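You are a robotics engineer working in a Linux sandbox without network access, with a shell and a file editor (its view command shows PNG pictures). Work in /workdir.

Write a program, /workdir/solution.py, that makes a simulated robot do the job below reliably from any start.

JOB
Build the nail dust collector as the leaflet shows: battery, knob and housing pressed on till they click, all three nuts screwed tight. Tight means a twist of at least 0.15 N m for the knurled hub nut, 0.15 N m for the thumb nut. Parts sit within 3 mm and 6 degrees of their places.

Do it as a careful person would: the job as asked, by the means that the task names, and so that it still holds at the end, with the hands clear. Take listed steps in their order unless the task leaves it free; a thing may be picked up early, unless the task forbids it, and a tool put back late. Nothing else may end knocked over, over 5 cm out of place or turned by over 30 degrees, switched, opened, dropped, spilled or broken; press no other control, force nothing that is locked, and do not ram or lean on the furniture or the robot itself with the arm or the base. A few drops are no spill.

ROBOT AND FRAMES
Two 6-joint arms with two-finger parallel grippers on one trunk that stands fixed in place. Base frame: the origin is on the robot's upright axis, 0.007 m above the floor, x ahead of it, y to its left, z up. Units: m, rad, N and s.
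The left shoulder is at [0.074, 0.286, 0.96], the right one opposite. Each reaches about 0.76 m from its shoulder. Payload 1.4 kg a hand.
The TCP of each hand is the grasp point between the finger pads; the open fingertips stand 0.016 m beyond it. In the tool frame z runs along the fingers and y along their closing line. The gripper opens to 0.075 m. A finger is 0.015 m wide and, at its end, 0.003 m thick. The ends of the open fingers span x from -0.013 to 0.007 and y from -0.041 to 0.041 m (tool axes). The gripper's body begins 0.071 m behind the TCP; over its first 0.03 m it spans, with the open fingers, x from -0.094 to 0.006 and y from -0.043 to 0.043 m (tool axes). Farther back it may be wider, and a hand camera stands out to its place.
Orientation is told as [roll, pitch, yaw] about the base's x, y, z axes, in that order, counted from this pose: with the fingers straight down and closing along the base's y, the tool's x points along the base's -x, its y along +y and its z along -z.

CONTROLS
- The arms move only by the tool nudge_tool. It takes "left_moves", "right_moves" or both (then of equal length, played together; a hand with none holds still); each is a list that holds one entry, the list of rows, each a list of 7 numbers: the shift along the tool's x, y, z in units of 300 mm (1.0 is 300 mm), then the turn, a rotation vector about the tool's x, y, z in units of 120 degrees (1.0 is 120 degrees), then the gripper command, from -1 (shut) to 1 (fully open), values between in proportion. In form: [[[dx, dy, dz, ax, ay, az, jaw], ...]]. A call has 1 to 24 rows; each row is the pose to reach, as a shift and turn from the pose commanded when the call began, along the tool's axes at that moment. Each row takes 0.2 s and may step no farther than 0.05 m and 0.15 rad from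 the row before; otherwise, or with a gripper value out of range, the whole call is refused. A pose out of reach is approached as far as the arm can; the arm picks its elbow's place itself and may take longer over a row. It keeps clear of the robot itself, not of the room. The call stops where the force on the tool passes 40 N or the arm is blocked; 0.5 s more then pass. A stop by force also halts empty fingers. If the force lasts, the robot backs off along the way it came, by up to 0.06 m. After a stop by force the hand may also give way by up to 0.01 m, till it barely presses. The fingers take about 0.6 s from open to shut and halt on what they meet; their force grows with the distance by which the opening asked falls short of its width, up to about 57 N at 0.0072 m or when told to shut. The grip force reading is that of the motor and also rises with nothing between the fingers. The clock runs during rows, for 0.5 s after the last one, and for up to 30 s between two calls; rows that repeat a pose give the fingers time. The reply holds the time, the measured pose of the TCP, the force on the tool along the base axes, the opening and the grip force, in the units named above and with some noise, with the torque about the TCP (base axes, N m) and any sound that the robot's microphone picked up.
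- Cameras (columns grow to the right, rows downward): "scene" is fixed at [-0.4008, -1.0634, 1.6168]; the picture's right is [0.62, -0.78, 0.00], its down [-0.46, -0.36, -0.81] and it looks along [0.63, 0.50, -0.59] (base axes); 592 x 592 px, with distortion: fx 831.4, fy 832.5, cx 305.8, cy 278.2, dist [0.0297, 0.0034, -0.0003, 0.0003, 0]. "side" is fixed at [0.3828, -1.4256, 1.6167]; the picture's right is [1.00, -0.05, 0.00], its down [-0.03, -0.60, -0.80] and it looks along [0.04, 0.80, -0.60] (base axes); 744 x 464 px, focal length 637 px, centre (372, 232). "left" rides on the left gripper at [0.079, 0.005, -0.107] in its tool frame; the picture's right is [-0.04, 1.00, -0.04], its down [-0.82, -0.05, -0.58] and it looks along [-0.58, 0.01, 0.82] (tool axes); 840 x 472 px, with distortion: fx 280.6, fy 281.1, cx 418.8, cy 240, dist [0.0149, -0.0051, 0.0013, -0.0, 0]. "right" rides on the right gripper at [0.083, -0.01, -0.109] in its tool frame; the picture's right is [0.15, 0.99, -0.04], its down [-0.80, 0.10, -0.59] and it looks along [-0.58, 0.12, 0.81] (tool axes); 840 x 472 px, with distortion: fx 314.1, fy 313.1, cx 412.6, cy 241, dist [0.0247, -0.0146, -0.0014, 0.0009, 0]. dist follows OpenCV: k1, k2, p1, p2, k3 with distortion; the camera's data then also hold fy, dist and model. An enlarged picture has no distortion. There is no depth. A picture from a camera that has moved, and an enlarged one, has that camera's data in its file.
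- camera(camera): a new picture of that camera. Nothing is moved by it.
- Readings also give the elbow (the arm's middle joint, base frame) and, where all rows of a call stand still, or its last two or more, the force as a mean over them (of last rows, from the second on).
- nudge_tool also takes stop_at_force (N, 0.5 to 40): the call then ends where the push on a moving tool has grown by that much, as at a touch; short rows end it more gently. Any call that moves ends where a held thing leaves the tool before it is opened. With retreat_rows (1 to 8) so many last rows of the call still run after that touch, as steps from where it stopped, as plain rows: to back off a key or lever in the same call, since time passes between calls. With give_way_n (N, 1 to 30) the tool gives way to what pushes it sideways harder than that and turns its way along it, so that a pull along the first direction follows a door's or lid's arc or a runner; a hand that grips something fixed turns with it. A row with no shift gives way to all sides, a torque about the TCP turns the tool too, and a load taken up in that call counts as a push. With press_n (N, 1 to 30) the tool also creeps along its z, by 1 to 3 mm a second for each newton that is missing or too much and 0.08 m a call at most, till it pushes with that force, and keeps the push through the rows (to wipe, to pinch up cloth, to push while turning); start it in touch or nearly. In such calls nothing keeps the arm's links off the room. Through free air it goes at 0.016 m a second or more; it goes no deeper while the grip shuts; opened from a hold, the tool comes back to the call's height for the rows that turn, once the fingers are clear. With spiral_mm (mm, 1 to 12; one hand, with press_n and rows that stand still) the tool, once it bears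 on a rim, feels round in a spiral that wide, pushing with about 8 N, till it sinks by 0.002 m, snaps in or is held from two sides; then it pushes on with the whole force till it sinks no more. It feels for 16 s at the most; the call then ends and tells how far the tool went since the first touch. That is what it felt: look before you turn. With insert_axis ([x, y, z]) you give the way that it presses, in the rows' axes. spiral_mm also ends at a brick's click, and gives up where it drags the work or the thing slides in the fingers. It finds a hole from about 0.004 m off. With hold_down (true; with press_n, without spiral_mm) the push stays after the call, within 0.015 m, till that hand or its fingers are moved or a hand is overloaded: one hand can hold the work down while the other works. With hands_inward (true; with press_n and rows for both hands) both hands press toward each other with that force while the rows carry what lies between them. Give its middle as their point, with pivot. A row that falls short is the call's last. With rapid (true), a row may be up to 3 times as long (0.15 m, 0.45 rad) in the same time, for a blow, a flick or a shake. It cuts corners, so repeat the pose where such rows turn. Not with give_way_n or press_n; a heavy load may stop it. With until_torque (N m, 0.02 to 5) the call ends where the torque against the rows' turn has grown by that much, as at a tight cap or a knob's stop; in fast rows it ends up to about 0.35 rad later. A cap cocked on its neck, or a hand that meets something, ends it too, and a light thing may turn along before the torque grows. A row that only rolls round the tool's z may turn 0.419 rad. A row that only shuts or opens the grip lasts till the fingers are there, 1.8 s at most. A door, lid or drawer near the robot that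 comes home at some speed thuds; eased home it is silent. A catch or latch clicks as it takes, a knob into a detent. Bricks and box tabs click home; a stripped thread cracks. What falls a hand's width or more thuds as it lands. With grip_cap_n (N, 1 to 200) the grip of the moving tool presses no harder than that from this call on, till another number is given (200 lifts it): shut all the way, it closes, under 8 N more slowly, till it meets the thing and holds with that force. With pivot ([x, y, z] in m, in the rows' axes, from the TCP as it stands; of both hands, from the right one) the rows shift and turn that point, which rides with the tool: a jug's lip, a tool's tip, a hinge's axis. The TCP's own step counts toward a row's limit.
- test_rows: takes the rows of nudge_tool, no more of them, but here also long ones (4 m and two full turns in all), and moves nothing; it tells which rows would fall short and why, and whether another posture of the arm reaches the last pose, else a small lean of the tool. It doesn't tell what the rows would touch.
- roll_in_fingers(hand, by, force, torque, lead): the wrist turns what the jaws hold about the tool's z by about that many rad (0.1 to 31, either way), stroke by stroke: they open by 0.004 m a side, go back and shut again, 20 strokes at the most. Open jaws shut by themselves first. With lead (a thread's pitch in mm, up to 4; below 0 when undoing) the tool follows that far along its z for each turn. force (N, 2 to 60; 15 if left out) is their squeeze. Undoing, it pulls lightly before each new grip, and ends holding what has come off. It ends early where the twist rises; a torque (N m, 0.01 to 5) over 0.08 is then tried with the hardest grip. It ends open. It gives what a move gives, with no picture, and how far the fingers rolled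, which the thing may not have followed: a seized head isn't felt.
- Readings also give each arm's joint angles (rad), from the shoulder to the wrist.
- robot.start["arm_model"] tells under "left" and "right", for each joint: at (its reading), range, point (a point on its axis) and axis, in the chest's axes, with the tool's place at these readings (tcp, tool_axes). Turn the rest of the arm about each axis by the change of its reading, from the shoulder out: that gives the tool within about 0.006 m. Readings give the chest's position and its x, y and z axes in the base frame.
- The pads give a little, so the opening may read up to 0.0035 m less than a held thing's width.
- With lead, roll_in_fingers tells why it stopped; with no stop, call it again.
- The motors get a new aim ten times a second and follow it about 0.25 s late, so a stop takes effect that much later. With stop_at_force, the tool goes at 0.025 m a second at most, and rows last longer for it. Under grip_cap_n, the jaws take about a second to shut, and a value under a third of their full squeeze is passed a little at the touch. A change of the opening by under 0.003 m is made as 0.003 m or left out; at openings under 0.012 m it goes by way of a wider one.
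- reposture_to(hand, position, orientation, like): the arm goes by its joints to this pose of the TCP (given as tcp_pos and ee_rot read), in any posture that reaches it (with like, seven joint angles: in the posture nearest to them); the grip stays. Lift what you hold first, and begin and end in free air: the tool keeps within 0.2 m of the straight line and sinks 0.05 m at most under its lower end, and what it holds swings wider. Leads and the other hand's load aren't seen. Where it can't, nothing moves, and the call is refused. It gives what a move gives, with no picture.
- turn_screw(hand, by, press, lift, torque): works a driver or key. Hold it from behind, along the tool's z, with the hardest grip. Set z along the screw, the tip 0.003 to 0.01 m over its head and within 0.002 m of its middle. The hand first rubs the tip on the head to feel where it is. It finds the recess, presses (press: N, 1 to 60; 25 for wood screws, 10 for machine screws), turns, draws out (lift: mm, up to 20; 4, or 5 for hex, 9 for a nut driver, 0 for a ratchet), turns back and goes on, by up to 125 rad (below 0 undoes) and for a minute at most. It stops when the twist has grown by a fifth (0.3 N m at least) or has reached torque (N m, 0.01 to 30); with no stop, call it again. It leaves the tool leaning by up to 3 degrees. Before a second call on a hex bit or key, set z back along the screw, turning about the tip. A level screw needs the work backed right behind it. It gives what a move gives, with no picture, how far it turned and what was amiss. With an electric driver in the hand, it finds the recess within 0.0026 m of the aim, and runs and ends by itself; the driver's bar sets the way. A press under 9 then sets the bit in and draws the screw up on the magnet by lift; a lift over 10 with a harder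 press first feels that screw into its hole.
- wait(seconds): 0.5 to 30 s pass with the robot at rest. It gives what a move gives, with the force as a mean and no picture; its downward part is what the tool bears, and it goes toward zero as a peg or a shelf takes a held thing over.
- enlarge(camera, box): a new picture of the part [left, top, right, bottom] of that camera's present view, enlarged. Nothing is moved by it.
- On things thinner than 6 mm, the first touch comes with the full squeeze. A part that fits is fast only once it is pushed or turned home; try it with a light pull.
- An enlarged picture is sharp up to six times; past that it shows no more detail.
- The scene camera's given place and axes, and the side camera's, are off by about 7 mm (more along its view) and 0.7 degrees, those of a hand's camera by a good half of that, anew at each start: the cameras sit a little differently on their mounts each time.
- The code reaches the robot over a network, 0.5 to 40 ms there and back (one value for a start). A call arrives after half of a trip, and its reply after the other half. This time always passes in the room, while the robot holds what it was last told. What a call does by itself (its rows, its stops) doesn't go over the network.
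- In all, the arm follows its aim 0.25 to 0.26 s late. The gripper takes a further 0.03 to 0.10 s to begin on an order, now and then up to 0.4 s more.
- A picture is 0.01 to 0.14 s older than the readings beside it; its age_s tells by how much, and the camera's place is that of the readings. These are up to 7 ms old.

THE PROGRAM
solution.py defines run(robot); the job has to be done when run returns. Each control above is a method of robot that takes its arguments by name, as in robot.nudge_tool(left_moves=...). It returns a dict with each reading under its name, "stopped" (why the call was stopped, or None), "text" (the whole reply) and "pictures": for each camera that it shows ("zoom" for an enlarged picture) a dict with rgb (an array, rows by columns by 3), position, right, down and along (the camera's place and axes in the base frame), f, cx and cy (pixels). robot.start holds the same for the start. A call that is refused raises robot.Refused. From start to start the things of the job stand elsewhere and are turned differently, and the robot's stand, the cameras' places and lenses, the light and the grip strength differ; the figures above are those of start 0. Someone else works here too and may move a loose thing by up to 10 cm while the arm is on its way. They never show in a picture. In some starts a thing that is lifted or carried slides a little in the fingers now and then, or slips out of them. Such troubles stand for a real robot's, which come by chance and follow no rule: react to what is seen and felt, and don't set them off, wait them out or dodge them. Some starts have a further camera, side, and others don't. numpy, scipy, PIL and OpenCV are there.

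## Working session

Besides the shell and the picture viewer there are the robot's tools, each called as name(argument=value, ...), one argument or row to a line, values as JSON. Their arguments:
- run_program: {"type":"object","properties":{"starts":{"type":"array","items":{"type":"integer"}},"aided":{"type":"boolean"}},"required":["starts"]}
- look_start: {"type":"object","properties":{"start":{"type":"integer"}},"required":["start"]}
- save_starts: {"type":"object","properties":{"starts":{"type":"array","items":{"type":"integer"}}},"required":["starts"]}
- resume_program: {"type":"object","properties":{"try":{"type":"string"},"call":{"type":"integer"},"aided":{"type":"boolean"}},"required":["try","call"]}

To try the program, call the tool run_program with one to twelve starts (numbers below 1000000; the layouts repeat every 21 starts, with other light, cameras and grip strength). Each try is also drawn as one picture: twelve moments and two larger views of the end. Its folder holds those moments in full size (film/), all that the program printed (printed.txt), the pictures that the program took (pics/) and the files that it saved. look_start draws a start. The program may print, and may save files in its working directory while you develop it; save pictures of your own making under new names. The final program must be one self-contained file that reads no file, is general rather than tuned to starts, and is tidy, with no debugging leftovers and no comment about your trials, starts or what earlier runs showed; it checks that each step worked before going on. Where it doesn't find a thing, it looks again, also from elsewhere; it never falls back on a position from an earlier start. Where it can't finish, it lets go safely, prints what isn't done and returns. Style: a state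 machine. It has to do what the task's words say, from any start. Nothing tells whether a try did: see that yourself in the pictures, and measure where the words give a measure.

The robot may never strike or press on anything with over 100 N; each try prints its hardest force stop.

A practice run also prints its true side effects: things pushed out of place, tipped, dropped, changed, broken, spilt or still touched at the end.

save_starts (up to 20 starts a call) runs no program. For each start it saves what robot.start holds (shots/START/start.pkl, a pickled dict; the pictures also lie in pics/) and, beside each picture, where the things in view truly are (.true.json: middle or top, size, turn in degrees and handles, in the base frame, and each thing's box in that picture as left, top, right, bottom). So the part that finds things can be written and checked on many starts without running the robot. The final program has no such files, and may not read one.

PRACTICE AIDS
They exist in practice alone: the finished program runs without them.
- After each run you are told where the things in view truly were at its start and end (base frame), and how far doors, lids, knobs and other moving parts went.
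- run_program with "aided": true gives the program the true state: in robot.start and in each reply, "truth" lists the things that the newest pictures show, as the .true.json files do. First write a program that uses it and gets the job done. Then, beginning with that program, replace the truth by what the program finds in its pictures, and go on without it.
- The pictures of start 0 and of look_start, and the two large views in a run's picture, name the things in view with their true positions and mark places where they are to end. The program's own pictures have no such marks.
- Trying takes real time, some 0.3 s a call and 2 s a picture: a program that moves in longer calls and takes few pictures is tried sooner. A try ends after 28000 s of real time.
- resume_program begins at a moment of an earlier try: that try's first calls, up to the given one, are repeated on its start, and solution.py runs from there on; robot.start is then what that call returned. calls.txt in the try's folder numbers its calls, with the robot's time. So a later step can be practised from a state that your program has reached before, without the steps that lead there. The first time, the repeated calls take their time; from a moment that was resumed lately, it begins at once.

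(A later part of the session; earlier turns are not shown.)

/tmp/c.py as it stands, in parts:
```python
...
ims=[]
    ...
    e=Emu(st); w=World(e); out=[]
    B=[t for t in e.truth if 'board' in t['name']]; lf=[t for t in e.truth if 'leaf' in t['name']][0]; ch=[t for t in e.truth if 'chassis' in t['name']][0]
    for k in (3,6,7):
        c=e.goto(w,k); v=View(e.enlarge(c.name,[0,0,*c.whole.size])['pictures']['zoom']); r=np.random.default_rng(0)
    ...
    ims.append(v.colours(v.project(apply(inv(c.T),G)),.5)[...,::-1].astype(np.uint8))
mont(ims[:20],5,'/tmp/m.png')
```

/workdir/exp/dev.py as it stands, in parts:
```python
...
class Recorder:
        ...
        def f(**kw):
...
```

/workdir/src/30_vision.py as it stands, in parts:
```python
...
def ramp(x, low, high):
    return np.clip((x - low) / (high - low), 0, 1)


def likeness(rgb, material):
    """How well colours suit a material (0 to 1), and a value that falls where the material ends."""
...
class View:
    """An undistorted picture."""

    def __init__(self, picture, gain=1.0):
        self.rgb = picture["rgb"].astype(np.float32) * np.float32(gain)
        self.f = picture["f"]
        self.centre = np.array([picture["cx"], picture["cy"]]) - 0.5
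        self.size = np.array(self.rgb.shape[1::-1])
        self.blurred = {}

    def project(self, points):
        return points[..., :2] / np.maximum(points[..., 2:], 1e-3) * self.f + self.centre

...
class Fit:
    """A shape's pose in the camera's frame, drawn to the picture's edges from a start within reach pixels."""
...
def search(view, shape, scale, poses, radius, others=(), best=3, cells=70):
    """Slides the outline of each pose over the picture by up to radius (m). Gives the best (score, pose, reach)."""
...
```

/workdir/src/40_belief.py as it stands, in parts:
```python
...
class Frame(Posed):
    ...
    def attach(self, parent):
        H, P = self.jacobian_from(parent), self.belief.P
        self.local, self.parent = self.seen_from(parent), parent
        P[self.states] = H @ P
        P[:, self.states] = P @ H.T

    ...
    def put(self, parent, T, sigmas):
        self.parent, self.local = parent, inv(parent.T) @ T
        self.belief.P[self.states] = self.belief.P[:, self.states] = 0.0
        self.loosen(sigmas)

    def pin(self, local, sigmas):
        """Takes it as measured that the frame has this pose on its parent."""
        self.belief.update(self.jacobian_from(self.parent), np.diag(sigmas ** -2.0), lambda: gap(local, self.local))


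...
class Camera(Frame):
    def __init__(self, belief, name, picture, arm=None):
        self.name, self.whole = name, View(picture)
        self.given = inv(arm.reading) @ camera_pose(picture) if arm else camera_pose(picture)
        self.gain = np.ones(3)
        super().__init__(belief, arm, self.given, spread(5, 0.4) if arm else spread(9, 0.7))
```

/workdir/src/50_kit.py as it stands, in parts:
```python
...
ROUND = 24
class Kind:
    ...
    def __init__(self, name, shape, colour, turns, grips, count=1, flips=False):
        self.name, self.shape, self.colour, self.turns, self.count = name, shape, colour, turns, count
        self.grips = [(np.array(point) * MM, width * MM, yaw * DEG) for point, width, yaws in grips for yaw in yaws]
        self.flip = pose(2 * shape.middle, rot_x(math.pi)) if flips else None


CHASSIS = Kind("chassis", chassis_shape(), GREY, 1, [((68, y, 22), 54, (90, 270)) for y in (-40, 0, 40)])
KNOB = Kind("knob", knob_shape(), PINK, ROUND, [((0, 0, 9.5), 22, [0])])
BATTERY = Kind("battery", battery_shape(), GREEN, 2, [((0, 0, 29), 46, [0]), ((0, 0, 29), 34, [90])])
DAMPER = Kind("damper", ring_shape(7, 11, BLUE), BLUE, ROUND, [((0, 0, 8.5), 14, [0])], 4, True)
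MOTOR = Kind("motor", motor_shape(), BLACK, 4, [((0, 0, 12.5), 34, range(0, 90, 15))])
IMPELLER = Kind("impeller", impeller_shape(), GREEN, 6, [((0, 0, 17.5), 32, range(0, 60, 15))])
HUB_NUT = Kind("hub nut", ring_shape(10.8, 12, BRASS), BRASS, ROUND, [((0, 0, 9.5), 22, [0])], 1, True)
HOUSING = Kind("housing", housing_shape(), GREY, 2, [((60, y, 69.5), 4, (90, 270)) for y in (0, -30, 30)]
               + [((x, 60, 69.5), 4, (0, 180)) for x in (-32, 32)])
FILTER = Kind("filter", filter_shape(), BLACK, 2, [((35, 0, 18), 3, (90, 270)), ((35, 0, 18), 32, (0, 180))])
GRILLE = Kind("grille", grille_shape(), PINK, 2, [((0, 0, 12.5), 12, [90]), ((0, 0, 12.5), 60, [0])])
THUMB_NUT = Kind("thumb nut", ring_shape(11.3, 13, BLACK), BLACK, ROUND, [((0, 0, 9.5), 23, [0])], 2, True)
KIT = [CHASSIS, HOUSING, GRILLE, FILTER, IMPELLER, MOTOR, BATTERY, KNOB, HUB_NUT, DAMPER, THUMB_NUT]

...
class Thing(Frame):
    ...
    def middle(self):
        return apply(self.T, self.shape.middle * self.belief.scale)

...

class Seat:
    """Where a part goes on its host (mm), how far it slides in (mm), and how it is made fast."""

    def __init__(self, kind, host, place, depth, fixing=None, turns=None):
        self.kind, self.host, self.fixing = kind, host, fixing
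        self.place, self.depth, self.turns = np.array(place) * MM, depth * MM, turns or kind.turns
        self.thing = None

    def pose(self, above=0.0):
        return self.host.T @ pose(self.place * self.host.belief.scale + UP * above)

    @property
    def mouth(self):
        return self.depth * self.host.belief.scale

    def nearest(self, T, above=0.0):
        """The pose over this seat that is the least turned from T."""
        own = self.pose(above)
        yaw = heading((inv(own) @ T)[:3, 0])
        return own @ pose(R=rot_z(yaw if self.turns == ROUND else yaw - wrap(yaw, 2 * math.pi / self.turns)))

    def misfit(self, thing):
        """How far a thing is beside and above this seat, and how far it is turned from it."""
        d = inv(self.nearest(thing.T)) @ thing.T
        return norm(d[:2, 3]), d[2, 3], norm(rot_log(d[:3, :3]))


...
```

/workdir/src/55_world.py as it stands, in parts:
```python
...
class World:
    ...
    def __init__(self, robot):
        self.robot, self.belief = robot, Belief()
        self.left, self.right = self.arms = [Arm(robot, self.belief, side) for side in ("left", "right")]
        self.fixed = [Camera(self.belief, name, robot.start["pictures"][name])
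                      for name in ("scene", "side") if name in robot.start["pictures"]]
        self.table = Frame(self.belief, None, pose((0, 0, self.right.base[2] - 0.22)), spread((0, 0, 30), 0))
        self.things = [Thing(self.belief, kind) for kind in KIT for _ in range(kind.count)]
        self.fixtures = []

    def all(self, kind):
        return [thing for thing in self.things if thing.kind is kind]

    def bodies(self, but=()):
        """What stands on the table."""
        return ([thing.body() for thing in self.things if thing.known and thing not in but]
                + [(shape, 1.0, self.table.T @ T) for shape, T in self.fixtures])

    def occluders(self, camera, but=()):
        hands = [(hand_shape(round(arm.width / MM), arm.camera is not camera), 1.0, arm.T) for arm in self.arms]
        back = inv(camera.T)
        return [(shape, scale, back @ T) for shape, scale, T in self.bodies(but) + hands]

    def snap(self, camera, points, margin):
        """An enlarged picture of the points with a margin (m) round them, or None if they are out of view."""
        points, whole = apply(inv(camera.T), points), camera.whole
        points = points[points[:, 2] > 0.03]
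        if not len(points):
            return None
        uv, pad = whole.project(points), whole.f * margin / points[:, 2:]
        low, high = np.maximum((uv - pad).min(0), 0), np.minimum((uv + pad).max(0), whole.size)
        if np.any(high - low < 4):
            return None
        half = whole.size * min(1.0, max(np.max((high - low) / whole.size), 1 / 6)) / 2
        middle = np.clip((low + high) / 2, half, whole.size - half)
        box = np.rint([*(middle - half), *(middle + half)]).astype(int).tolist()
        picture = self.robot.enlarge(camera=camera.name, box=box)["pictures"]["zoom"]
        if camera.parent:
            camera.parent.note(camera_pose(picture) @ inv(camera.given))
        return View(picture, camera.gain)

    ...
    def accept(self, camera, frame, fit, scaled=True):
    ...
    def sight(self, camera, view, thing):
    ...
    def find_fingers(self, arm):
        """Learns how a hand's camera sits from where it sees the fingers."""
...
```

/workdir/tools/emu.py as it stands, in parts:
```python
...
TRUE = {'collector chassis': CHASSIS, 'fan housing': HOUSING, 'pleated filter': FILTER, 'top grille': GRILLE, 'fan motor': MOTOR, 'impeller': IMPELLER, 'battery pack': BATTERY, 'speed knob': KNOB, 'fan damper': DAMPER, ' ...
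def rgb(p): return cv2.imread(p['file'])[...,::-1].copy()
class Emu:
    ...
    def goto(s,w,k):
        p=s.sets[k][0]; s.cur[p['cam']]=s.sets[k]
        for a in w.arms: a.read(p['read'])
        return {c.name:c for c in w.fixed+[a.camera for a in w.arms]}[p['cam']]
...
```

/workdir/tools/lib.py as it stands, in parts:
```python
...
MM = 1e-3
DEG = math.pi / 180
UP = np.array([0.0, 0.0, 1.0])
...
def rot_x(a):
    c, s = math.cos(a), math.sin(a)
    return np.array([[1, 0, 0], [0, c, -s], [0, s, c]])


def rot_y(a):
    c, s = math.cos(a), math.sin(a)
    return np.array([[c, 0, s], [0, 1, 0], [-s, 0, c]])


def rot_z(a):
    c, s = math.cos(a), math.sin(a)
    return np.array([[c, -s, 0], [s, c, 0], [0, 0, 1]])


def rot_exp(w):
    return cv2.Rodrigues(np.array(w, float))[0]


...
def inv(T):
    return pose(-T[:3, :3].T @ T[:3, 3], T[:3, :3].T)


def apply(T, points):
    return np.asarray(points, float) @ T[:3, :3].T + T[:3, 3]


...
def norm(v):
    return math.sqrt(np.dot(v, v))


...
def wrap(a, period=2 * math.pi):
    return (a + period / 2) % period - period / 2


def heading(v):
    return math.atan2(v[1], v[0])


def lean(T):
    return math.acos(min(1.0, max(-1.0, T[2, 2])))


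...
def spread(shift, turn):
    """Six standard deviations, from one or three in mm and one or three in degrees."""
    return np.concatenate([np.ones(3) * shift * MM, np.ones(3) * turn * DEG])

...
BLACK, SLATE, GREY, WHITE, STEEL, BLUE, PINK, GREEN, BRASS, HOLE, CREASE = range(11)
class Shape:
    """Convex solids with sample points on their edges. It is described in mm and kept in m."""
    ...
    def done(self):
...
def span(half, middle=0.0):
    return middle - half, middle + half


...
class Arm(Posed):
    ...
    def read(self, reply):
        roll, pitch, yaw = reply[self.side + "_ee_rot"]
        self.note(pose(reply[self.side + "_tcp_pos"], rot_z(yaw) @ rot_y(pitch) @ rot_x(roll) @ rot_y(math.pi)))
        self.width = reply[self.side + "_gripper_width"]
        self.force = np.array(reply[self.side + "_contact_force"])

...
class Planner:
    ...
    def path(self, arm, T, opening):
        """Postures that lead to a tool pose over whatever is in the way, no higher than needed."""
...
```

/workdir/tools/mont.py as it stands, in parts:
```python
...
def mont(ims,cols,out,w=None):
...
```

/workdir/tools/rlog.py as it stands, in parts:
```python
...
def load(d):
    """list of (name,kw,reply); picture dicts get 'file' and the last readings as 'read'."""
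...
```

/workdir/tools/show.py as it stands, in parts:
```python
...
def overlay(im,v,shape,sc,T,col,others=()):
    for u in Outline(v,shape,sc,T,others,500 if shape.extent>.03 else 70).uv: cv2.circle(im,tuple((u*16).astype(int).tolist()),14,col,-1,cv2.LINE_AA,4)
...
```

View /tmp/m.png

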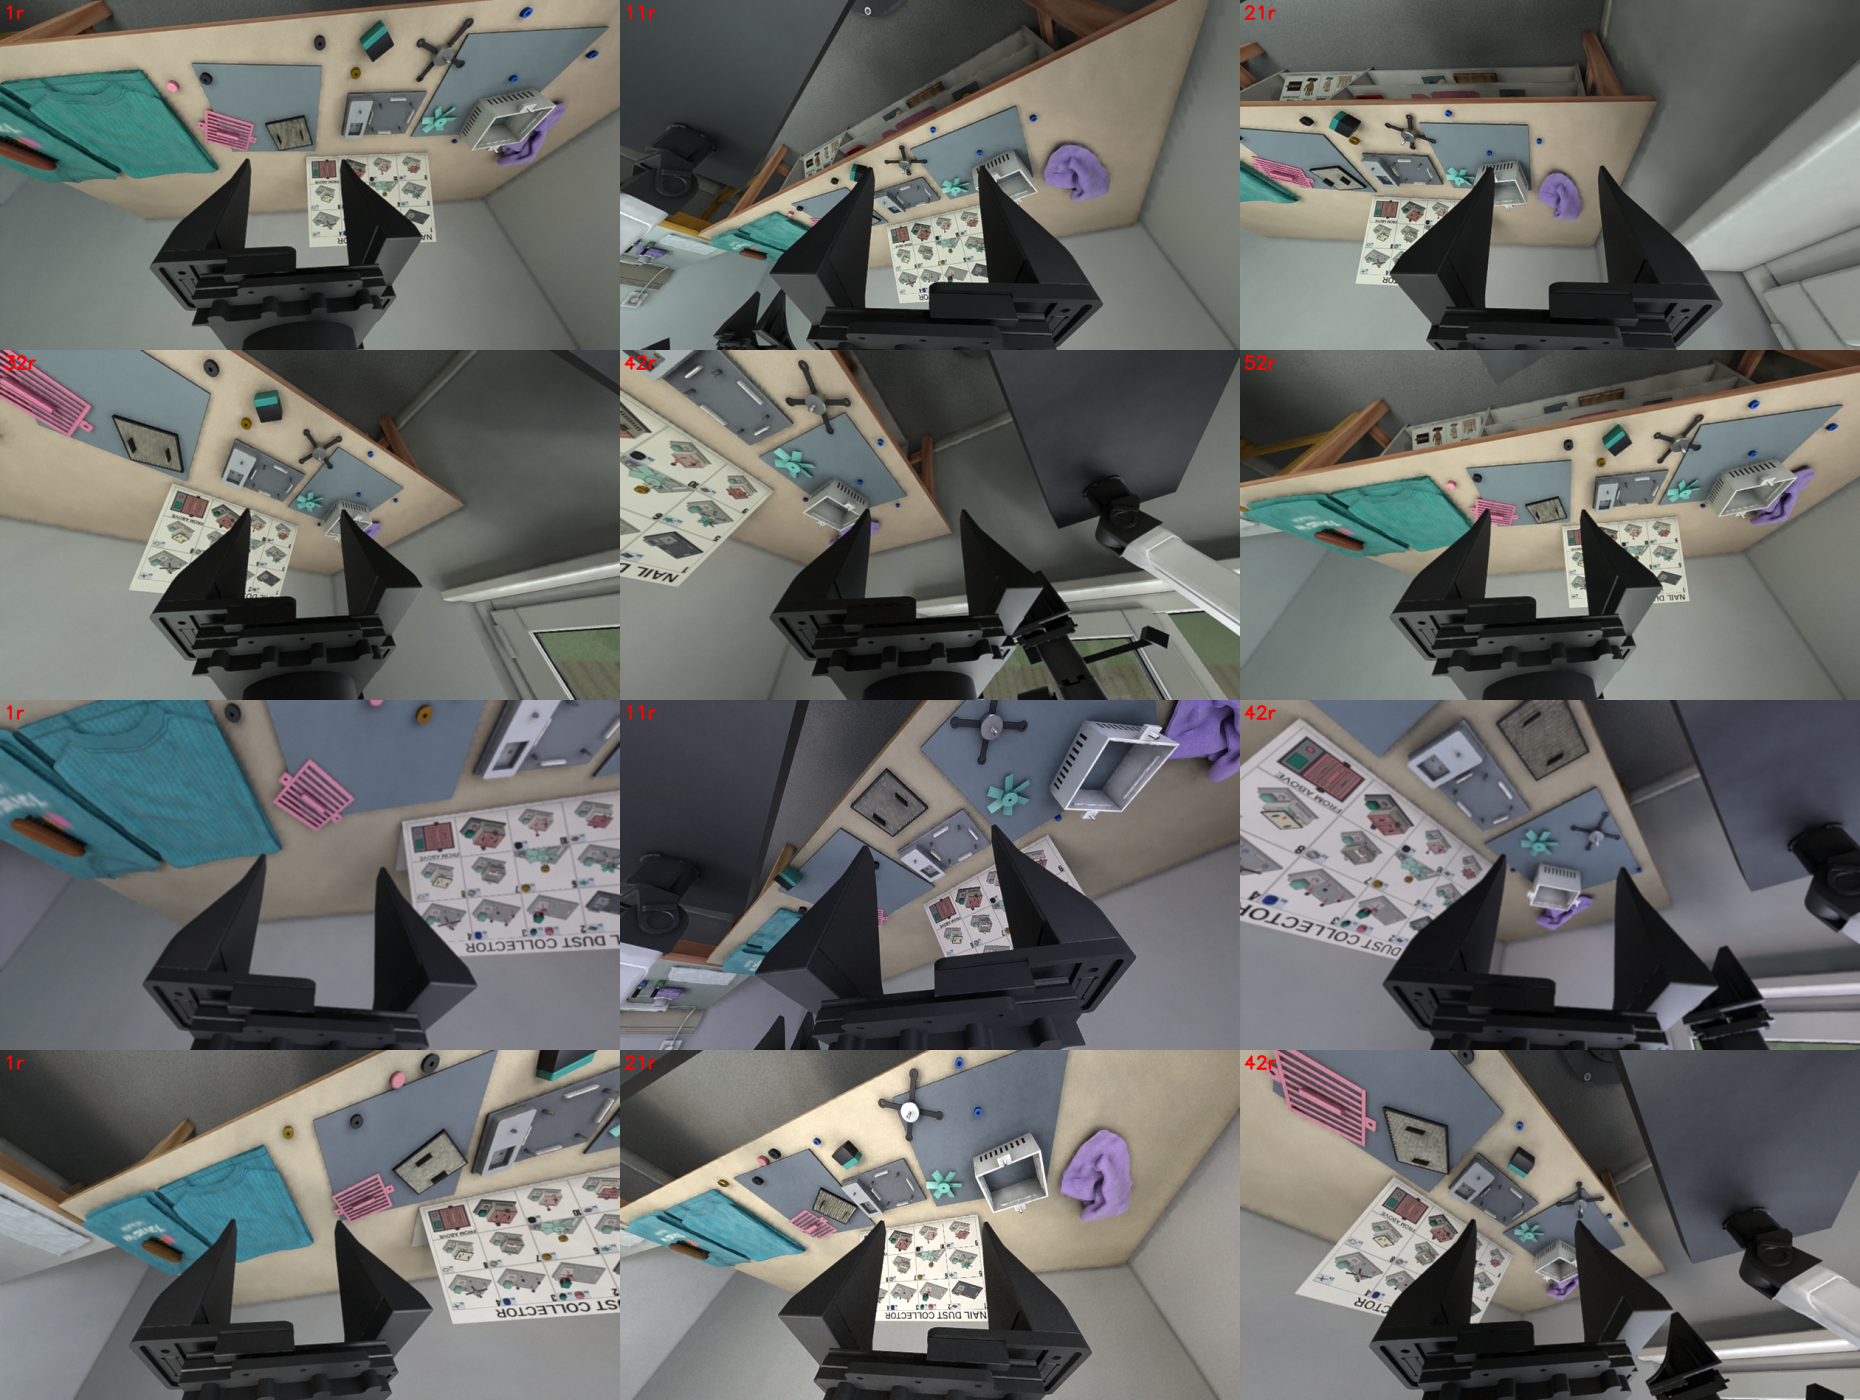

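```bash
cd /workdir && rm /tmp/m.png; export OMP_NUM_THREADS=1; python - <<'E'
s=open('/tmp/c.py').read()
s=s.replace("lf=[t for t in e.truth if 'leaf' in t['name']][0]; ","").replace("    for k in (3,6,7):","    lf=dict(centre=np.array(ch['centre'])+rot_z(ch['yaw']*DEG)[:,1]*.28+UP*.11,yaw=ch['yaw'])\n    for k in (3,6,7):").replace("[k==3]","[-int(k==3)]")
s=s.replace("mont(ims[:20],5,'/tmp/m.png')","mont(ims[:20],5,'/tmp/m.png',330)")
open('/tmp/c.py','w').write(s)
E
python /tmp/c.py
```

```text
105 [-0.11 -0.02  4.93] [ 0.05 -0.13  5.14] [-0.04  0.03  4.96] [ 0.06 -0.14  5.2 ] [-0.07  0.02  5.02] [ 0.07 -0.14  5.15] [[0.269, 0.269, 0.007]]
106 [-0.08  0.18  4.93] [ 0.08 -0.04  5.31] [0.04 0.17 4.89] [ 0.07 -0.02  5.21] [-0.01  0.17  5.01] [ 0.11 -0.06  5.22] [[0.312, 0.312, 0.008], [0.312, 0.312, 0.008]]
107 [-0.07  0.12  4.79] [ 0.02 -0.01  5.09] [-0.12  0.19  4.94] [-0.    0.03  5.29] [-0.04  0.13  4.93] [ 0.07 -0.02  5.19] [[0.311, 0.311, 0.008], [0.311, 0.311, 0.008]]
108 [-0.09  0.15  4.75] [0.02 0.01 4.79] [-0.1   0.14  4.8 ] [ 0.05 -0.03  4.95] [-0.1   0.13  4.76] [-0.01 -0.03  4.74] [[0.308, 0.308, 0.009], [0.308, 0.308, 0.009]]
109 [-0.17  0.1   4.95] [-0.08 -0.15  5.26] [-0.04  0.08  5.08] [-0.06 -0.15  5.36] [-0.16  0.05  5.12] [-0.06 -0.17  5.4 ] [[0.291, 0.291, 0.008], [0.291, 0.291, 0.008]]
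110 [-0.13  0.02  4.66] [ 0.08 -0.19  5.18] [-0.13  0.07  4.78] [ 0.06 -0.14  5.23] [-0.14  0.04  4.93] [ 0.05 -0.15  5.3 ] [[0.292, 0.292, 0.009], [0.292, 0.292, 0.009]]
111 [-0.03  0.14  4.95] [ 0.11 -0.06  5.32] [-0.    0.14  5.  ] [ 0.12 -0.06  5.36] [0.02 0.14 5.1 ] [ 0.13 -0.06  5.37] [[0.295, 0.295, 0.008], [0.295, 0.295, 0.008]]
112 [-0.08  0.09  4.83] [ 0.05 -0.03  5.2 ] [-0.06  0.08  4.89] [ 0.07 -0.05  5.19] [-0.06  0.08  5.1 ] [ 0.06 -0.03  5.29] [[0.307, 0.307, 0.008], [0.307, 0.307, 0.008]]
113 [-0.07  0.07  4.85] [ 0.06 -0.16  5.22] [-0.09  0.09  4.92] [ 0.03 -0.13  5.29] [-0.03  0.05  4.9 ] [ 0.09 -0.16  5.25] [[0.313, 0.313, 0.008], [0.313, 0.313, 0.008]]
114 [-0.11  0.03  4.85] [ 0.01 -0.25  5.26] [-0.08  0.06  4.82] [-0.01 -0.24  5.25] [-0.09  0.02  4.81] [ 0.01 -0.25  5.21] [[0.269, 0.269, 0.008], [0.269, 0.269, 0.008]]
115 [-0.1   0.11  4.91] [ 0.06 -0.11  5.27] [-0.08  0.11  4.84] [ 0.07 -0.08  5.07] [-0.04  0.06  4.76] [ 0.11 -0.13  5.08] [[0.282, 0.282, 0.008]]
116 [-0.03  0.07  4.83] [ 0.1  -0.03  5.16] [-0.05  0.09  4.61] [ 0.09 -0.03  4.97] [-0.03  0.08  4.91] [ 0.1  -0.04  5.21] [[0.305, 0.305, 0.008]]
117 [-0.21  0.15  4.77] [-0.06 -0.04  5.13] [-0.15  0.11  5.  ] [-0.02 -0.08  5.26] [-0.15  0.1   5.03] [-0.12 -0.09  5.21] [[0.304, 0.304, 0.008], [0.304, 0.304, 0.008]]
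118 [-0.08  0.1   4.87] [ 0.03 -0.11  5.1 ] [-0.08  0.13  5.02] [ 0.02 -0.07  5.19] [-0.08  0.12  5.01] [ 0.04 -0.09  5.2 ] [[0.278, 0.278, 0.009], [0.278, 0.278, 0.009]]
119 [ 0.08 -0.13  5.13] [-0.04  0.06  4.78] [-0.03  0.1   4.78] [ 0.07 -0.12  5.08] [0.02 0.06 4.94] [ 0.14 -0.16  5.26] [[0.296, 0.296, 0.008]]
120 [-0.07  0.07  4.92] [ 0.06 -0.13  5.37] [-0.06  0.09  4.84] [ 0.05 -0.1   5.32] [-0.04  0.07  4.81] [ 0.06 -0.1   5.18] [[0.289, 0.289, 0.008], [0.289, 0.289, 0.008]]
121 [-0.02  0.11  4.74] [ 0.12 -0.08  4.83] [0.03 0.11 4.98] [ 0.11 -0.09  5.08] [-0.02  0.16  5.  ] [ 0.08 -0.04  5.01] [[0.279, 0.279, 0.008], [0.279, 0.279, 0.008]]
122 [-0.09  0.17  4.64] [ 0.06 -0.03  5.08] [-0.07  0.15  4.82] [ 0.06 -0.03  5.19] [-0.09  0.18  4.74] [ 0.05 -0.01  5.07] [[0.282, 0.282, 0.008], [0.282, 0.282, 0.008]]
123 [-0.17  0.17  4.94] [-0.05 -0.09  5.22] [-0.17  0.13  4.95] [-0.03 -0.1   5.22] [-0.16  0.15  5.05] [-0.03 -0.1   5.27] [[0.276, 0.276, 0.008], [0.276, 0.276, 0.008]]
124 [-0.12  0.09  4.7 ] [ 0.02 -0.18  4.94] [-0.1   0.12  4.71] [ 0.02 -0.15  5.  ] [-0.13  0.14  4.85] [ 0.01 -0.13  5.1 ] [[0.276, 0.276, 0.008], [0.276, 0.276, 0.008]]
125 [-0.06 -0.07  4.93] [ 0.06 -0.17  5.36] [-0.01  0.04  4.98] [ 0.04 -0.16  5.37] [-0.02  0.03  4.97] [ 0.07 -0.16  5.3 ] [[0.278, 0.278, 0.008]]
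```

View /tmp/m.png

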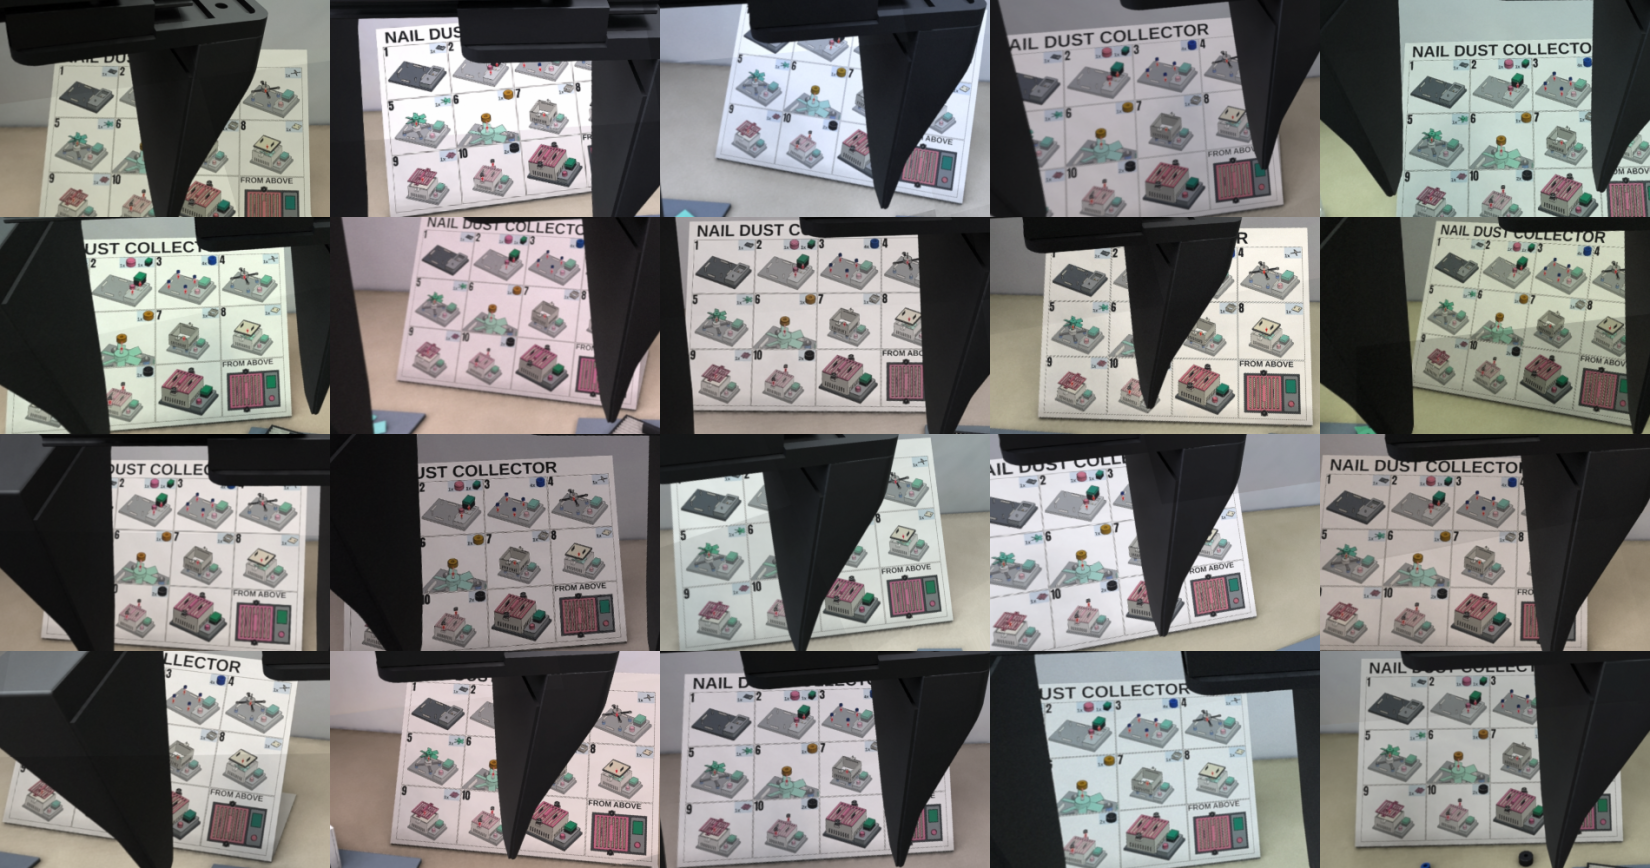

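```bash
cd /workdir && python - <<'E'
import re
def sub(f,a,b,n=1):
    s=open(f).read(); assert a in s,(f,a); open(f,'w').write(s.replace(a,b) if n==0 else s.replace(a,b,n))
sub('src/30_vision.py','def __init__(self, picture, gain=1.0):','def __init__(self, picture):')
sub('src/30_vision.py','.astype(np.float32) * np.float32(gain)','.astype(np.float32)')
sub('src/40_belief.py','        self.gain = np.ones(3)\n','')
sub('src/55_world.py','View(picture, camera.gain)','View(picture)')
sub('src/55_world.py','self.fixtures = []','self.boards, self.brink = [], None')
sub('src/55_world.py','''        return ([thing.body() for thing in self.things if thing.known and thing not in but]
                + [(shape, 1.0, self.table.T @ T) for shape, T in self.fixtures])''','''        return [thing.body() for thing in self.things + self.boards if thing.known and thing not in but]''')
sub('src/55_world.py','spread((0, 0, 30), 0)','spread((0, 0, 15), 0)')
sub('src/55_world.py','''        box = np.rint([*(middle - half), *(middle + half)]).astype(int).tolist()
''','''        return self.picture(camera, [*(middle - half), *(middle + half)])

    def picture(self, camera, box=None):
        box = np.rint(box or [0, 0, *camera.whole.size]).astype(int).tolist()
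''')
sub('src/50_kit.py','''        self.flip = pose(2 * shape.middle, rot_x(math.pi)) if flips else None
''','''        self.flip = pose(2 * shape.middle, rot_x(math.pi)) if flips else None
        self.small = shape.extent < 0.04

    def attitudes(self):
        """The ways in which it may lie about."""
        step = (30 if self.turns == ROUND else 10 if self.small else 6) * DEG
        ways = [(np.eye(3), self.turns)]
        if self.turns == ROUND:
            ways += [(rot_y(90 * DEG), 1 if self.flip is None else 2), (rot_y(35 * DEG), 1)]
        elif self.small:
            ways += [(rot_y(90 * DEG), 1), (rot_x(90 * DEG), 1)]
        return [rot_z(yaw) @ R for R, turns in ways for yaw in np.arange(0, 2 * math.pi / turns - 1e-6, step)]
''')
sub('src/50_kit.py','''class Seat:''','''class Board(Frame):
    THICKNESS = 8 * MM
    known = True

    def __init__(self, belief, side):
        super().__init__(belief, None, np.eye(4), np.zeros(6))
        self.half, self.shape = side / 2, Shape(15)
        self.shape.box(span(self.half / MM), span(self.half / MM), (0, self.THICKNESS / MM), SLATE)
        self.shape.done()

    def body(self):
        return self.shape, 1.0, self.T


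class Seat:''')
E
cat > tools/ed.py <<'E'
def sub(f,a,b,n=1):
    s=open(f).read(); assert a in s,(f,a); open(f,'w').write(s.replace(a,b) if n==0 else s.replace(a,b,n))
def between(f,a,b,new):
    s=open(f).read(); i=s.index(a); j=s.index(b,i) if b else len(s); open(f,'w').write(s[:i]+new+s[j:])
E
cat > src/57_scout.py <<'E'


# ---------------------------------------------------------------- finding things

class Scout:
    """Searches whole pictures for the things whose places are not known, and maps the table."""
    CELL = 2 * MM
    GROUND = np.stack(np.meshgrid(np.arange(0.1, 0.9, CELL), np.arange(-0.9, 0.6, CELL), 0.0, indexing="ij"), -1)[:, :, 0]

    def __init__(self, world):
        self.world = world

    def overhead(self, camera, view, height):
        """A view laid onto a plane over the table: the cells' places and colours, and which show nothing known."""
        bare = np.ones(view.rgb.shape[:2], np.uint8)
        for shape, scale, T in self.world.occluders(camera, self.world.boards):
            for *_, corners in shape.solids:
                corners = apply(T, corners * MM * scale)
                if corners[:, 2].min() > 0.02:
                    cv2.fillConvexPoly(bare, cv2.convexHull(np.rint(view.project(corners)).astype(np.int32)), 0)
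        places = self.GROUND + UP * (self.world.table.T[2, 3] + height)
        uv = view.project(apply(inv(camera.T), places)).astype(np.float32)
        return places, view.colours(uv, 0.7), cv2.remap(cv2.erode(bare, np.ones((5, 5))), uv, None, cv2.INTER_NEAREST) > 0

    def clues(self, camera, view, kind):
        """Places where the view shows a blot of a kind's colour and size, the likeliest first."""
        places, colours, bare = self.overhead(camera, view, kind.shape.middle[2] + Board.THICKNESS / 2)
        suits = likeness(colours, kind.colour)[0] * bare
        if not kind.small:
            light = np.log(colours.mean(-1) + 12)
            suits *= ramp(cv2.morphologyEx(light, cv2.MORPH_GRADIENT, np.ones((3, 3))), 0.05, 0.2)
        size = kind.shape.extent / self.CELL
        stride = max(1, int(size / 5))
        blots = cv2.blur(cv2.blur(suits, (int(0.7 * size) | 1,) * 2), (int(0.7 * size) | 1,) * 2)[::stride, ::stride]
        peaks = np.argwhere((blots == ndimage.maximum_filter(blots, 7)) & (blots > 0.03))
        ring = np.array([rot_z(a)[:2, 0] for a in np.arange(12) * math.pi / 6]) * 1.6 * size / stride
        around = ndimage.map_coordinates(blots, (peaks[:, None] + ring).transpose(2, 0, 1), order=1, mode="nearest")
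        strength = blots[tuple(peaks.T)] - np.sort(around, 1)[:, -3 if kind.small else -5]
        found = []
        for k in np.argsort(-strength):
            place = places[tuple(peaks[k] * stride)]
            if (strength[k] > (0.1 if kind.small else 0.02) and all(norm(place - p) > kind.shape.extent / 2 for p in found)
                    and min(norm((place - arm.base)[:2]) for arm in self.world.arms) < 0.82):
                found.append(place)
        return found[:kind.count + 4]

    def guesses(self, camera, view, kind, place, radius, depths=(1.0,)):
        back, scale = inv(camera.T), self.world.belief.scale
        poses = [pose(apply(back, place) * depth, back[:3, :3] @ R) @ pose(-kind.shape.middle * scale)
                 for depth in depths for R in kind.attitudes()]
        return search(view, kind.shape, scale, poses, radius, self.world.occluders(camera, self.world.boards))

    def examine(self, camera, thing, place):
        """Takes a close picture of a place, and enters the thing if it is there."""
        world, shape = self.world, thing.shape
        view = world.snap(camera, place[None], 1.3 * shape.extent + 0.01)
        fits = [Fit(view, shape, world.belief.scale, T, T, np.diag(spread(20, 6) ** 2), world.occluders(camera, world.boards), reach)
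                for _, T, reach in (self.guesses(camera, view, thing.kind, place, 0.012) if view else [])]
        fit = max(fits, key=lambda fit: fit.score, default=None)
        self.fit = fit
        if fit and fit.score > 0.55 and fit.share > 0.6:
            thing.put(camera, camera.T @ fit.T, spread(50, 10))
            world.accept(camera, thing, fit)
            world.rest(thing)
            thing.known = True
        return thing.known

    def scan(self, camera):
        world = self.world
        view = world.picture(camera)
        landmarks = sum(world.sight(camera, view, thing) for thing in world.things if thing.known and not thing.kind.small)
        for kind in KIT:
            missing = [thing for thing in world.all(kind) if not thing.known]
            depths = (1.0,) if landmarks > 1 or kind.small else (1.0, 0.93, 1.07)
            guesses = [guess for place in (self.clues(camera, view, kind) if missing else [])
                       for guess in self.guesses(camera, view, kind, place, 0.6 * kind.shape.extent, depths)[:1]]
            for score, T, _ in sorted(guesses, key=lambda guess: -guess[0])[:len(missing) + 1]:
                self.score = score
                if missing and score > 0.25 and self.examine(camera, missing[0], apply(camera.T @ T, kind.shape.middle * world.belief.scale)):
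                    missing.pop(0)
                    landmarks += 1
        return view
E
python - <<'E'
import sys; sys.path.insert(0,'tools'); from ed import *
sub('src/55_world.py','''    def occluders(''','''    def rest(self, thing):
        """Takes it that a thing lies on the table or on a board."""
        thing.attach(self.table)
        T = thing.local
        foot = apply(T, thing.shape.corners * self.belief.scale)[:, 2].min()
        level = pose(T[:3, 3] + UP * (Board.THICKNESS / 2 - foot), rot_exp(np.cross(T[:3, 2], UP)) @ T[:3, :3])
        sway = 1e3 if lean(T) > 12 * DEG else 2.0
        thing.pin(level, spread((1e4, 1e4, 4), (sway, sway, 1e3)))

    def occluders(''')
sub('src/50_kit.py','KIT = [CHASSIS, HOUSING, GRILLE, FILTER, IMPELLER, MOTOR,','KIT = [GRILLE, IMPELLER, FILTER, MOTOR, CHASSIS, HOUSING,')
E
cat > tools/tscan.py <<'E'
import sys,time; sys.path.insert(0,'/workdir/tools')
from emu import *; import pickle
np.set_printoptions(precision=0,suppress=True,linewidth=220)
_ex=Scout.examine; LOG=[]
def ex(s,camera,thing,place):
    C=camera.T; ok=_ex(s,camera,thing,place); f=s.fit
    t=min([t for t in e.truth if TRUE.get(t['name']) is thing.kind],key=lambda t:norm(t['centre']-place))
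    LOG.append(dict(st=st,k=k,name=thing.name,pre=s.score,score=f.score if f else 0,share=f.share if f else 0,ok=ok,d=norm(t['centre']-place),T=f and f.T,place=apply(inv(C),place),scale=w.belief.scale,
      dyaw=f and wrap(heading((C@f.T)[:3,0])/DEG-t['yaw'],360/thing.kind.turns),tilt=f and lean(C@f.T)/DEG,tt=t['tilt']))
    return ok
Scout.examine=ex
for st in map(int,sys.argv[2:]):
    e=Emu(st); w=World(e); sc=Scout(w); t0=time.time(); n=[]
    for k in (0,2,4,1,7):
        cam=e.goto(w,k)
        if k in (0,2): w.find_fingers(cam.parent)
        sc.scan(cam); n.append(sum(t.known for t in w.things))
    bad=[]; E=[]
    for th in w.things:
        if not th.known: bad.append('MISS '+th.name); continue
        t=min([t for t in e.truth if TRUE.get(t['name']) is th.kind],key=lambda t:norm(t['centre']-th.middle)); d=th.middle-t['centre']; E.append(d)
        ti=lean(th.T)/DEG; dy=wrap(heading(th.T[:3,0])/DEG-t['yaw'],360/th.kind.turns)
        if norm(d)>.025 or abs(ti-t['tilt'])>10 or (not th.kind.small and abs(dy)>5): bad.append(f'{th.name} {d*1e3} tilt {ti:.0f}/{t["tilt"]} yaw {dy:.0f}')
    ch=[t for t in e.truth if 'chassis' in t['name']][0]
    print(st,n,'pics',e.count,'%.0fs'%(time.time()-t0),'scale %.3f'%(w.belief.scale/ch['size'][0]*.2),np.median(E,0)*1e3,bad,flush=True)
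pickle.dump(LOG,open(f'/tmp/scan{sys.argv[1]}.pkl','wb'))
E
./b >/dev/null; export OMP_NUM_THREADS=1; (python tools/tscan.py a 105 106 107 108 109 > /tmp/a.txt 2>&1 &  python tools/tscan.py b 110 111 112 113 114 >/tmp/b.txt 2>&1; wait); cat /tmp/a.txt /tmp/b.txt
```

```text
105 [13, 14, 15, 15, 15] pics 28 16s scale 1.002 [13.  4.  2.] ['housing [9. 7. 4.] tilt 0/0 yaw -89', 'damper [24. 16. -7.] tilt 0/0 yaw 7']
106 [6, 14, 14, 14, 14] pics 35 23s scale 1.001 [ 1.  4. -2.] ['MISS impeller']
107 [4, 12, 12, 13, 13] pics 39 24s scale 0.999 [-7. -5. -5.] ['MISS impeller', 'MISS hub nut']
108 [2, 8, 10, 12, 12] pics 61 37s scale 1.000 [-13.   4.  -4.] ['MISS impeller', 'MISS battery', 'knob [335. 366.  19.] tilt 41/0 yaw -0', 'MISS hub nut', 'damper [-11.  21. -16.] tilt 1/0 yaw -4', 'damper [-17.   6.  -5.] tilt 44/90 yaw -1']
109 [8, 12, 15, 15, 15] pics 33 21s scale 1.010 [10.  3. -3.] ['knob [385. 482.   9.] tilt 44/0 yaw 6']
110 [8, 15, 15, 15, 15] pics 28 18s scale 1.009 [ 6.  2. -3.] ['thumb nut [421. 364.  -5.] tilt 93/0 yaw -4']
111 [8, 14, 14, 14, 14] pics 29 18s scale 1.009 [-4.  3. -9.] ['MISS impeller']
112 [7, 15, 15, 15, 15] pics 29 19s scale 1.001 [-0. -2. -3.] []
113 [7, 13, 14, 15, 15] pics 38 24s scale 1.003 [-5.  1. -7.] ['knob [349. 110.  14.] tilt 90/0 yaw 3', 'hub nut [645. 315.  -9.] tilt 9/0 yaw 2', 'damper [ -1.   4. -13.] tilt 21/0 yaw 4']
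114 [7, 14, 14, 14, 14] pics 34 19s scale 1.001 [8. 3. 1.] ['MISS impeller', 'knob [ 316. -231.    3.] tilt 38/0 yaw -6']
```

```bash
cd /workdir && export OMP_NUM_THREADS=1; cat > tools/sscan.py <<'E'
import sys; sys.path.insert(0,'/workdir/tools')
from emu import *; import pickle,os; from mont import mont; from show import overlay,KIND
L=sum([pickle.load(open(f'/tmp/scan{x}.pkl','rb')) for x in 'ab'],[])
if os.path.exists('/tmp/m.png'): os.remove('/tmp/m.png')
if len(sys.argv)==1:
  for k in KIT:
    A=[l for l in L if l['name']==k.name]; T=[l for l in A if l['d']<.06 and l['share']>.6]; F=[l for l in A if l['d']>=.06]
    q=lambda X,key:np.percentile([l[key] for l in X],[0,10,50,90,100]).round(2).tolist() if X else ''
    print(k.name,len(T),'pre',q(T,'pre'),'fit',q(T,'score'),'| false',len(F),q(F,'pre')[2:],q(F,'score')[2:])
else:
    ims=[]
    for l in [l for l in L if eval(sys.argv[1],{},l)][:int(sys.argv[2])]:
        e=Emu(l['st']); w=World(e); c=e.goto(w,l['k']); sh=KIND[l['name']].shape; v=w.snap(c,apply(c.T,l['place'])[None],1.3*sh.extent+.01)
        u=v.project(l['place']); r=1.4*sh.extent*v.f/l['place'][2]; S=int(sys.argv[4]); z=S/2/r
        M=np.array([[z,0,S/2-z*u[0]],[0,z,S/2-z*u[1]]]); im=cv2.warpAffine(v.rgb,M,(S,S))[...,::-1].astype(np.uint8).copy(); v.f*=z; v.centre=z*(v.centre-u)+S/2; v.size=np.array([S,S])
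        if l['T'] is not None: overlay(im,v,sh,l['scale'],l['T'],(0,255,255) if l['ok'] else (0,0,255))
        cv2.putText(im,'%d.%d %s %.2f'%(l['st'],l['k'],l['name'][:5],l['score']),(2,14),0,.5,(255,255,255),1); ims.append(im)
    mont(ims,int(sys.argv[3]),'/tmp/m.png')
E
python tools/sscan.py; python tools/sscan.py "name=='impeller' and d<.06" 8 4 420
```

```text
grille 11 pre [0.33, 0.39, 0.59, 0.7, 0.72] fit [0.48, 0.63, 0.79, 0.91, 0.92] | false 0  
impeller 26 pre [0.53, 0.54, 0.6, 0.66, 0.66] fit [0.48, 0.49, 0.51, 0.57, 0.6] | false 12 [0.34, 0.5, 0.54] [0.17, 0.24, 0.42]
filter 10 pre [0.35, 0.47, 0.61, 0.7, 0.71] fit [0.82, 0.84, 0.9, 0.92, 0.93] | false 2 [0.31, 0.32, 0.32] [0.32, 0.38, 0.4]
motor 10 pre [0.45, 0.48, 0.56, 0.64, 0.67] fit [0.75, 0.76, 0.83, 0.86, 0.87] | false 10 [0.28, 0.3, 0.32] [0.2, 0.26, 0.29]
chassis 11 pre [0.4, 0.42, 0.54, 0.6, 0.63] fit [0.49, 0.63, 0.66, 0.76, 0.78] | false 4 [0.32, 0.35, 0.36] [0.28, 0.34, 0.36]
housing 12 pre [0.27, 0.32, 0.37, 0.47, 0.49] fit [0.37, 0.44, 0.83, 0.88, 0.88] | false 22 [0.32, 0.37, 0.43] [0.25, 0.38, 0.62]
battery 12 pre [0.4, 0.44, 0.53, 0.69, 0.74] fit [0.37, 0.39, 0.63, 0.81, 0.88] | false 16 [0.29, 0.36, 0.37] [0.31, 0.42, 0.47]
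knob 6 pre [0.63, 0.64, 0.71, 0.78, 0.83] fit [0.6, 0.65, 0.74, 0.76, 0.77] | false 9 [0.42, 0.49, 0.5] [0.58, 0.7, 0.93]
hub nut 13 pre [0.39, 0.46, 0.57, 0.7, 0.84] fit [0.36, 0.4, 0.58, 0.8, 0.82] | false 4 [0.34, 0.44, 0.46] [0.23, 0.47, 0.56]
damper 43 pre [0.45, 0.53, 0.71, 0.79, 0.83] fit [0.46, 0.58, 0.86, 0.91, 0.96] | false 8 [0.31, 0.45, 0.45] [0.3, 0.41, 0.53]
thumb nut 20 pre [0.54, 0.62, 0.8, 0.84, 0.84] fit [0.47, 0.6, 0.8, 0.87, 0.92] | false 15 [0.39, 0.55, 0.58] [0.33, 0.5, 0.59]
```

View /tmp/m.png

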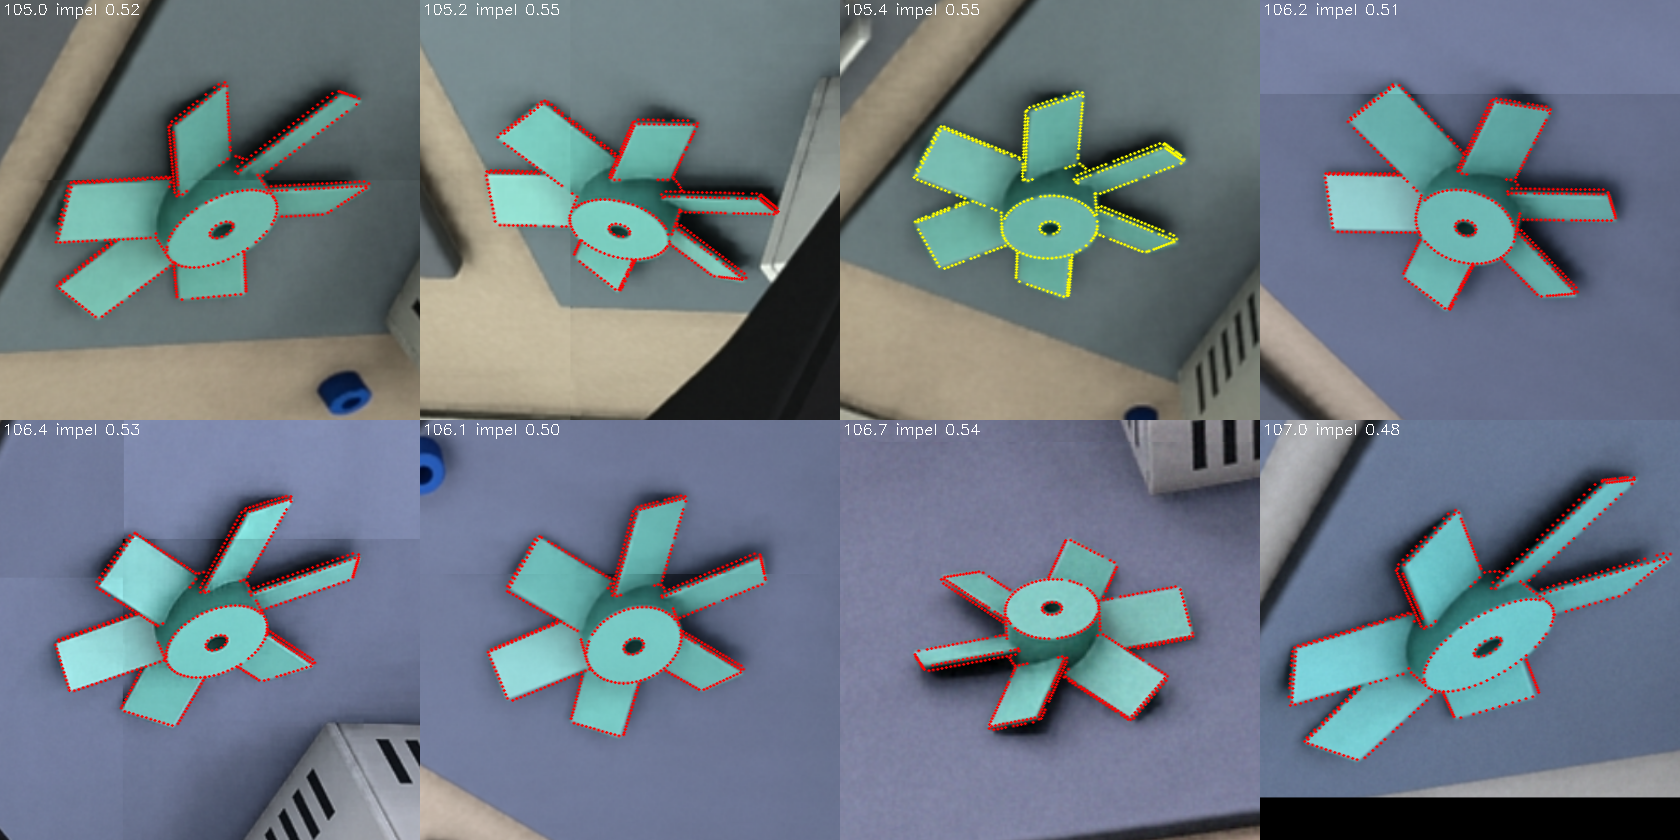

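```bash
cd /workdir && export OMP_NUM_THREADS=1; python tools/sscan.py "name!='impeller' and ((d<.06 and score<.66 and share>.6) or (d>=.06 and score>.5))" 48 8 220
```

```text
(no output)
```

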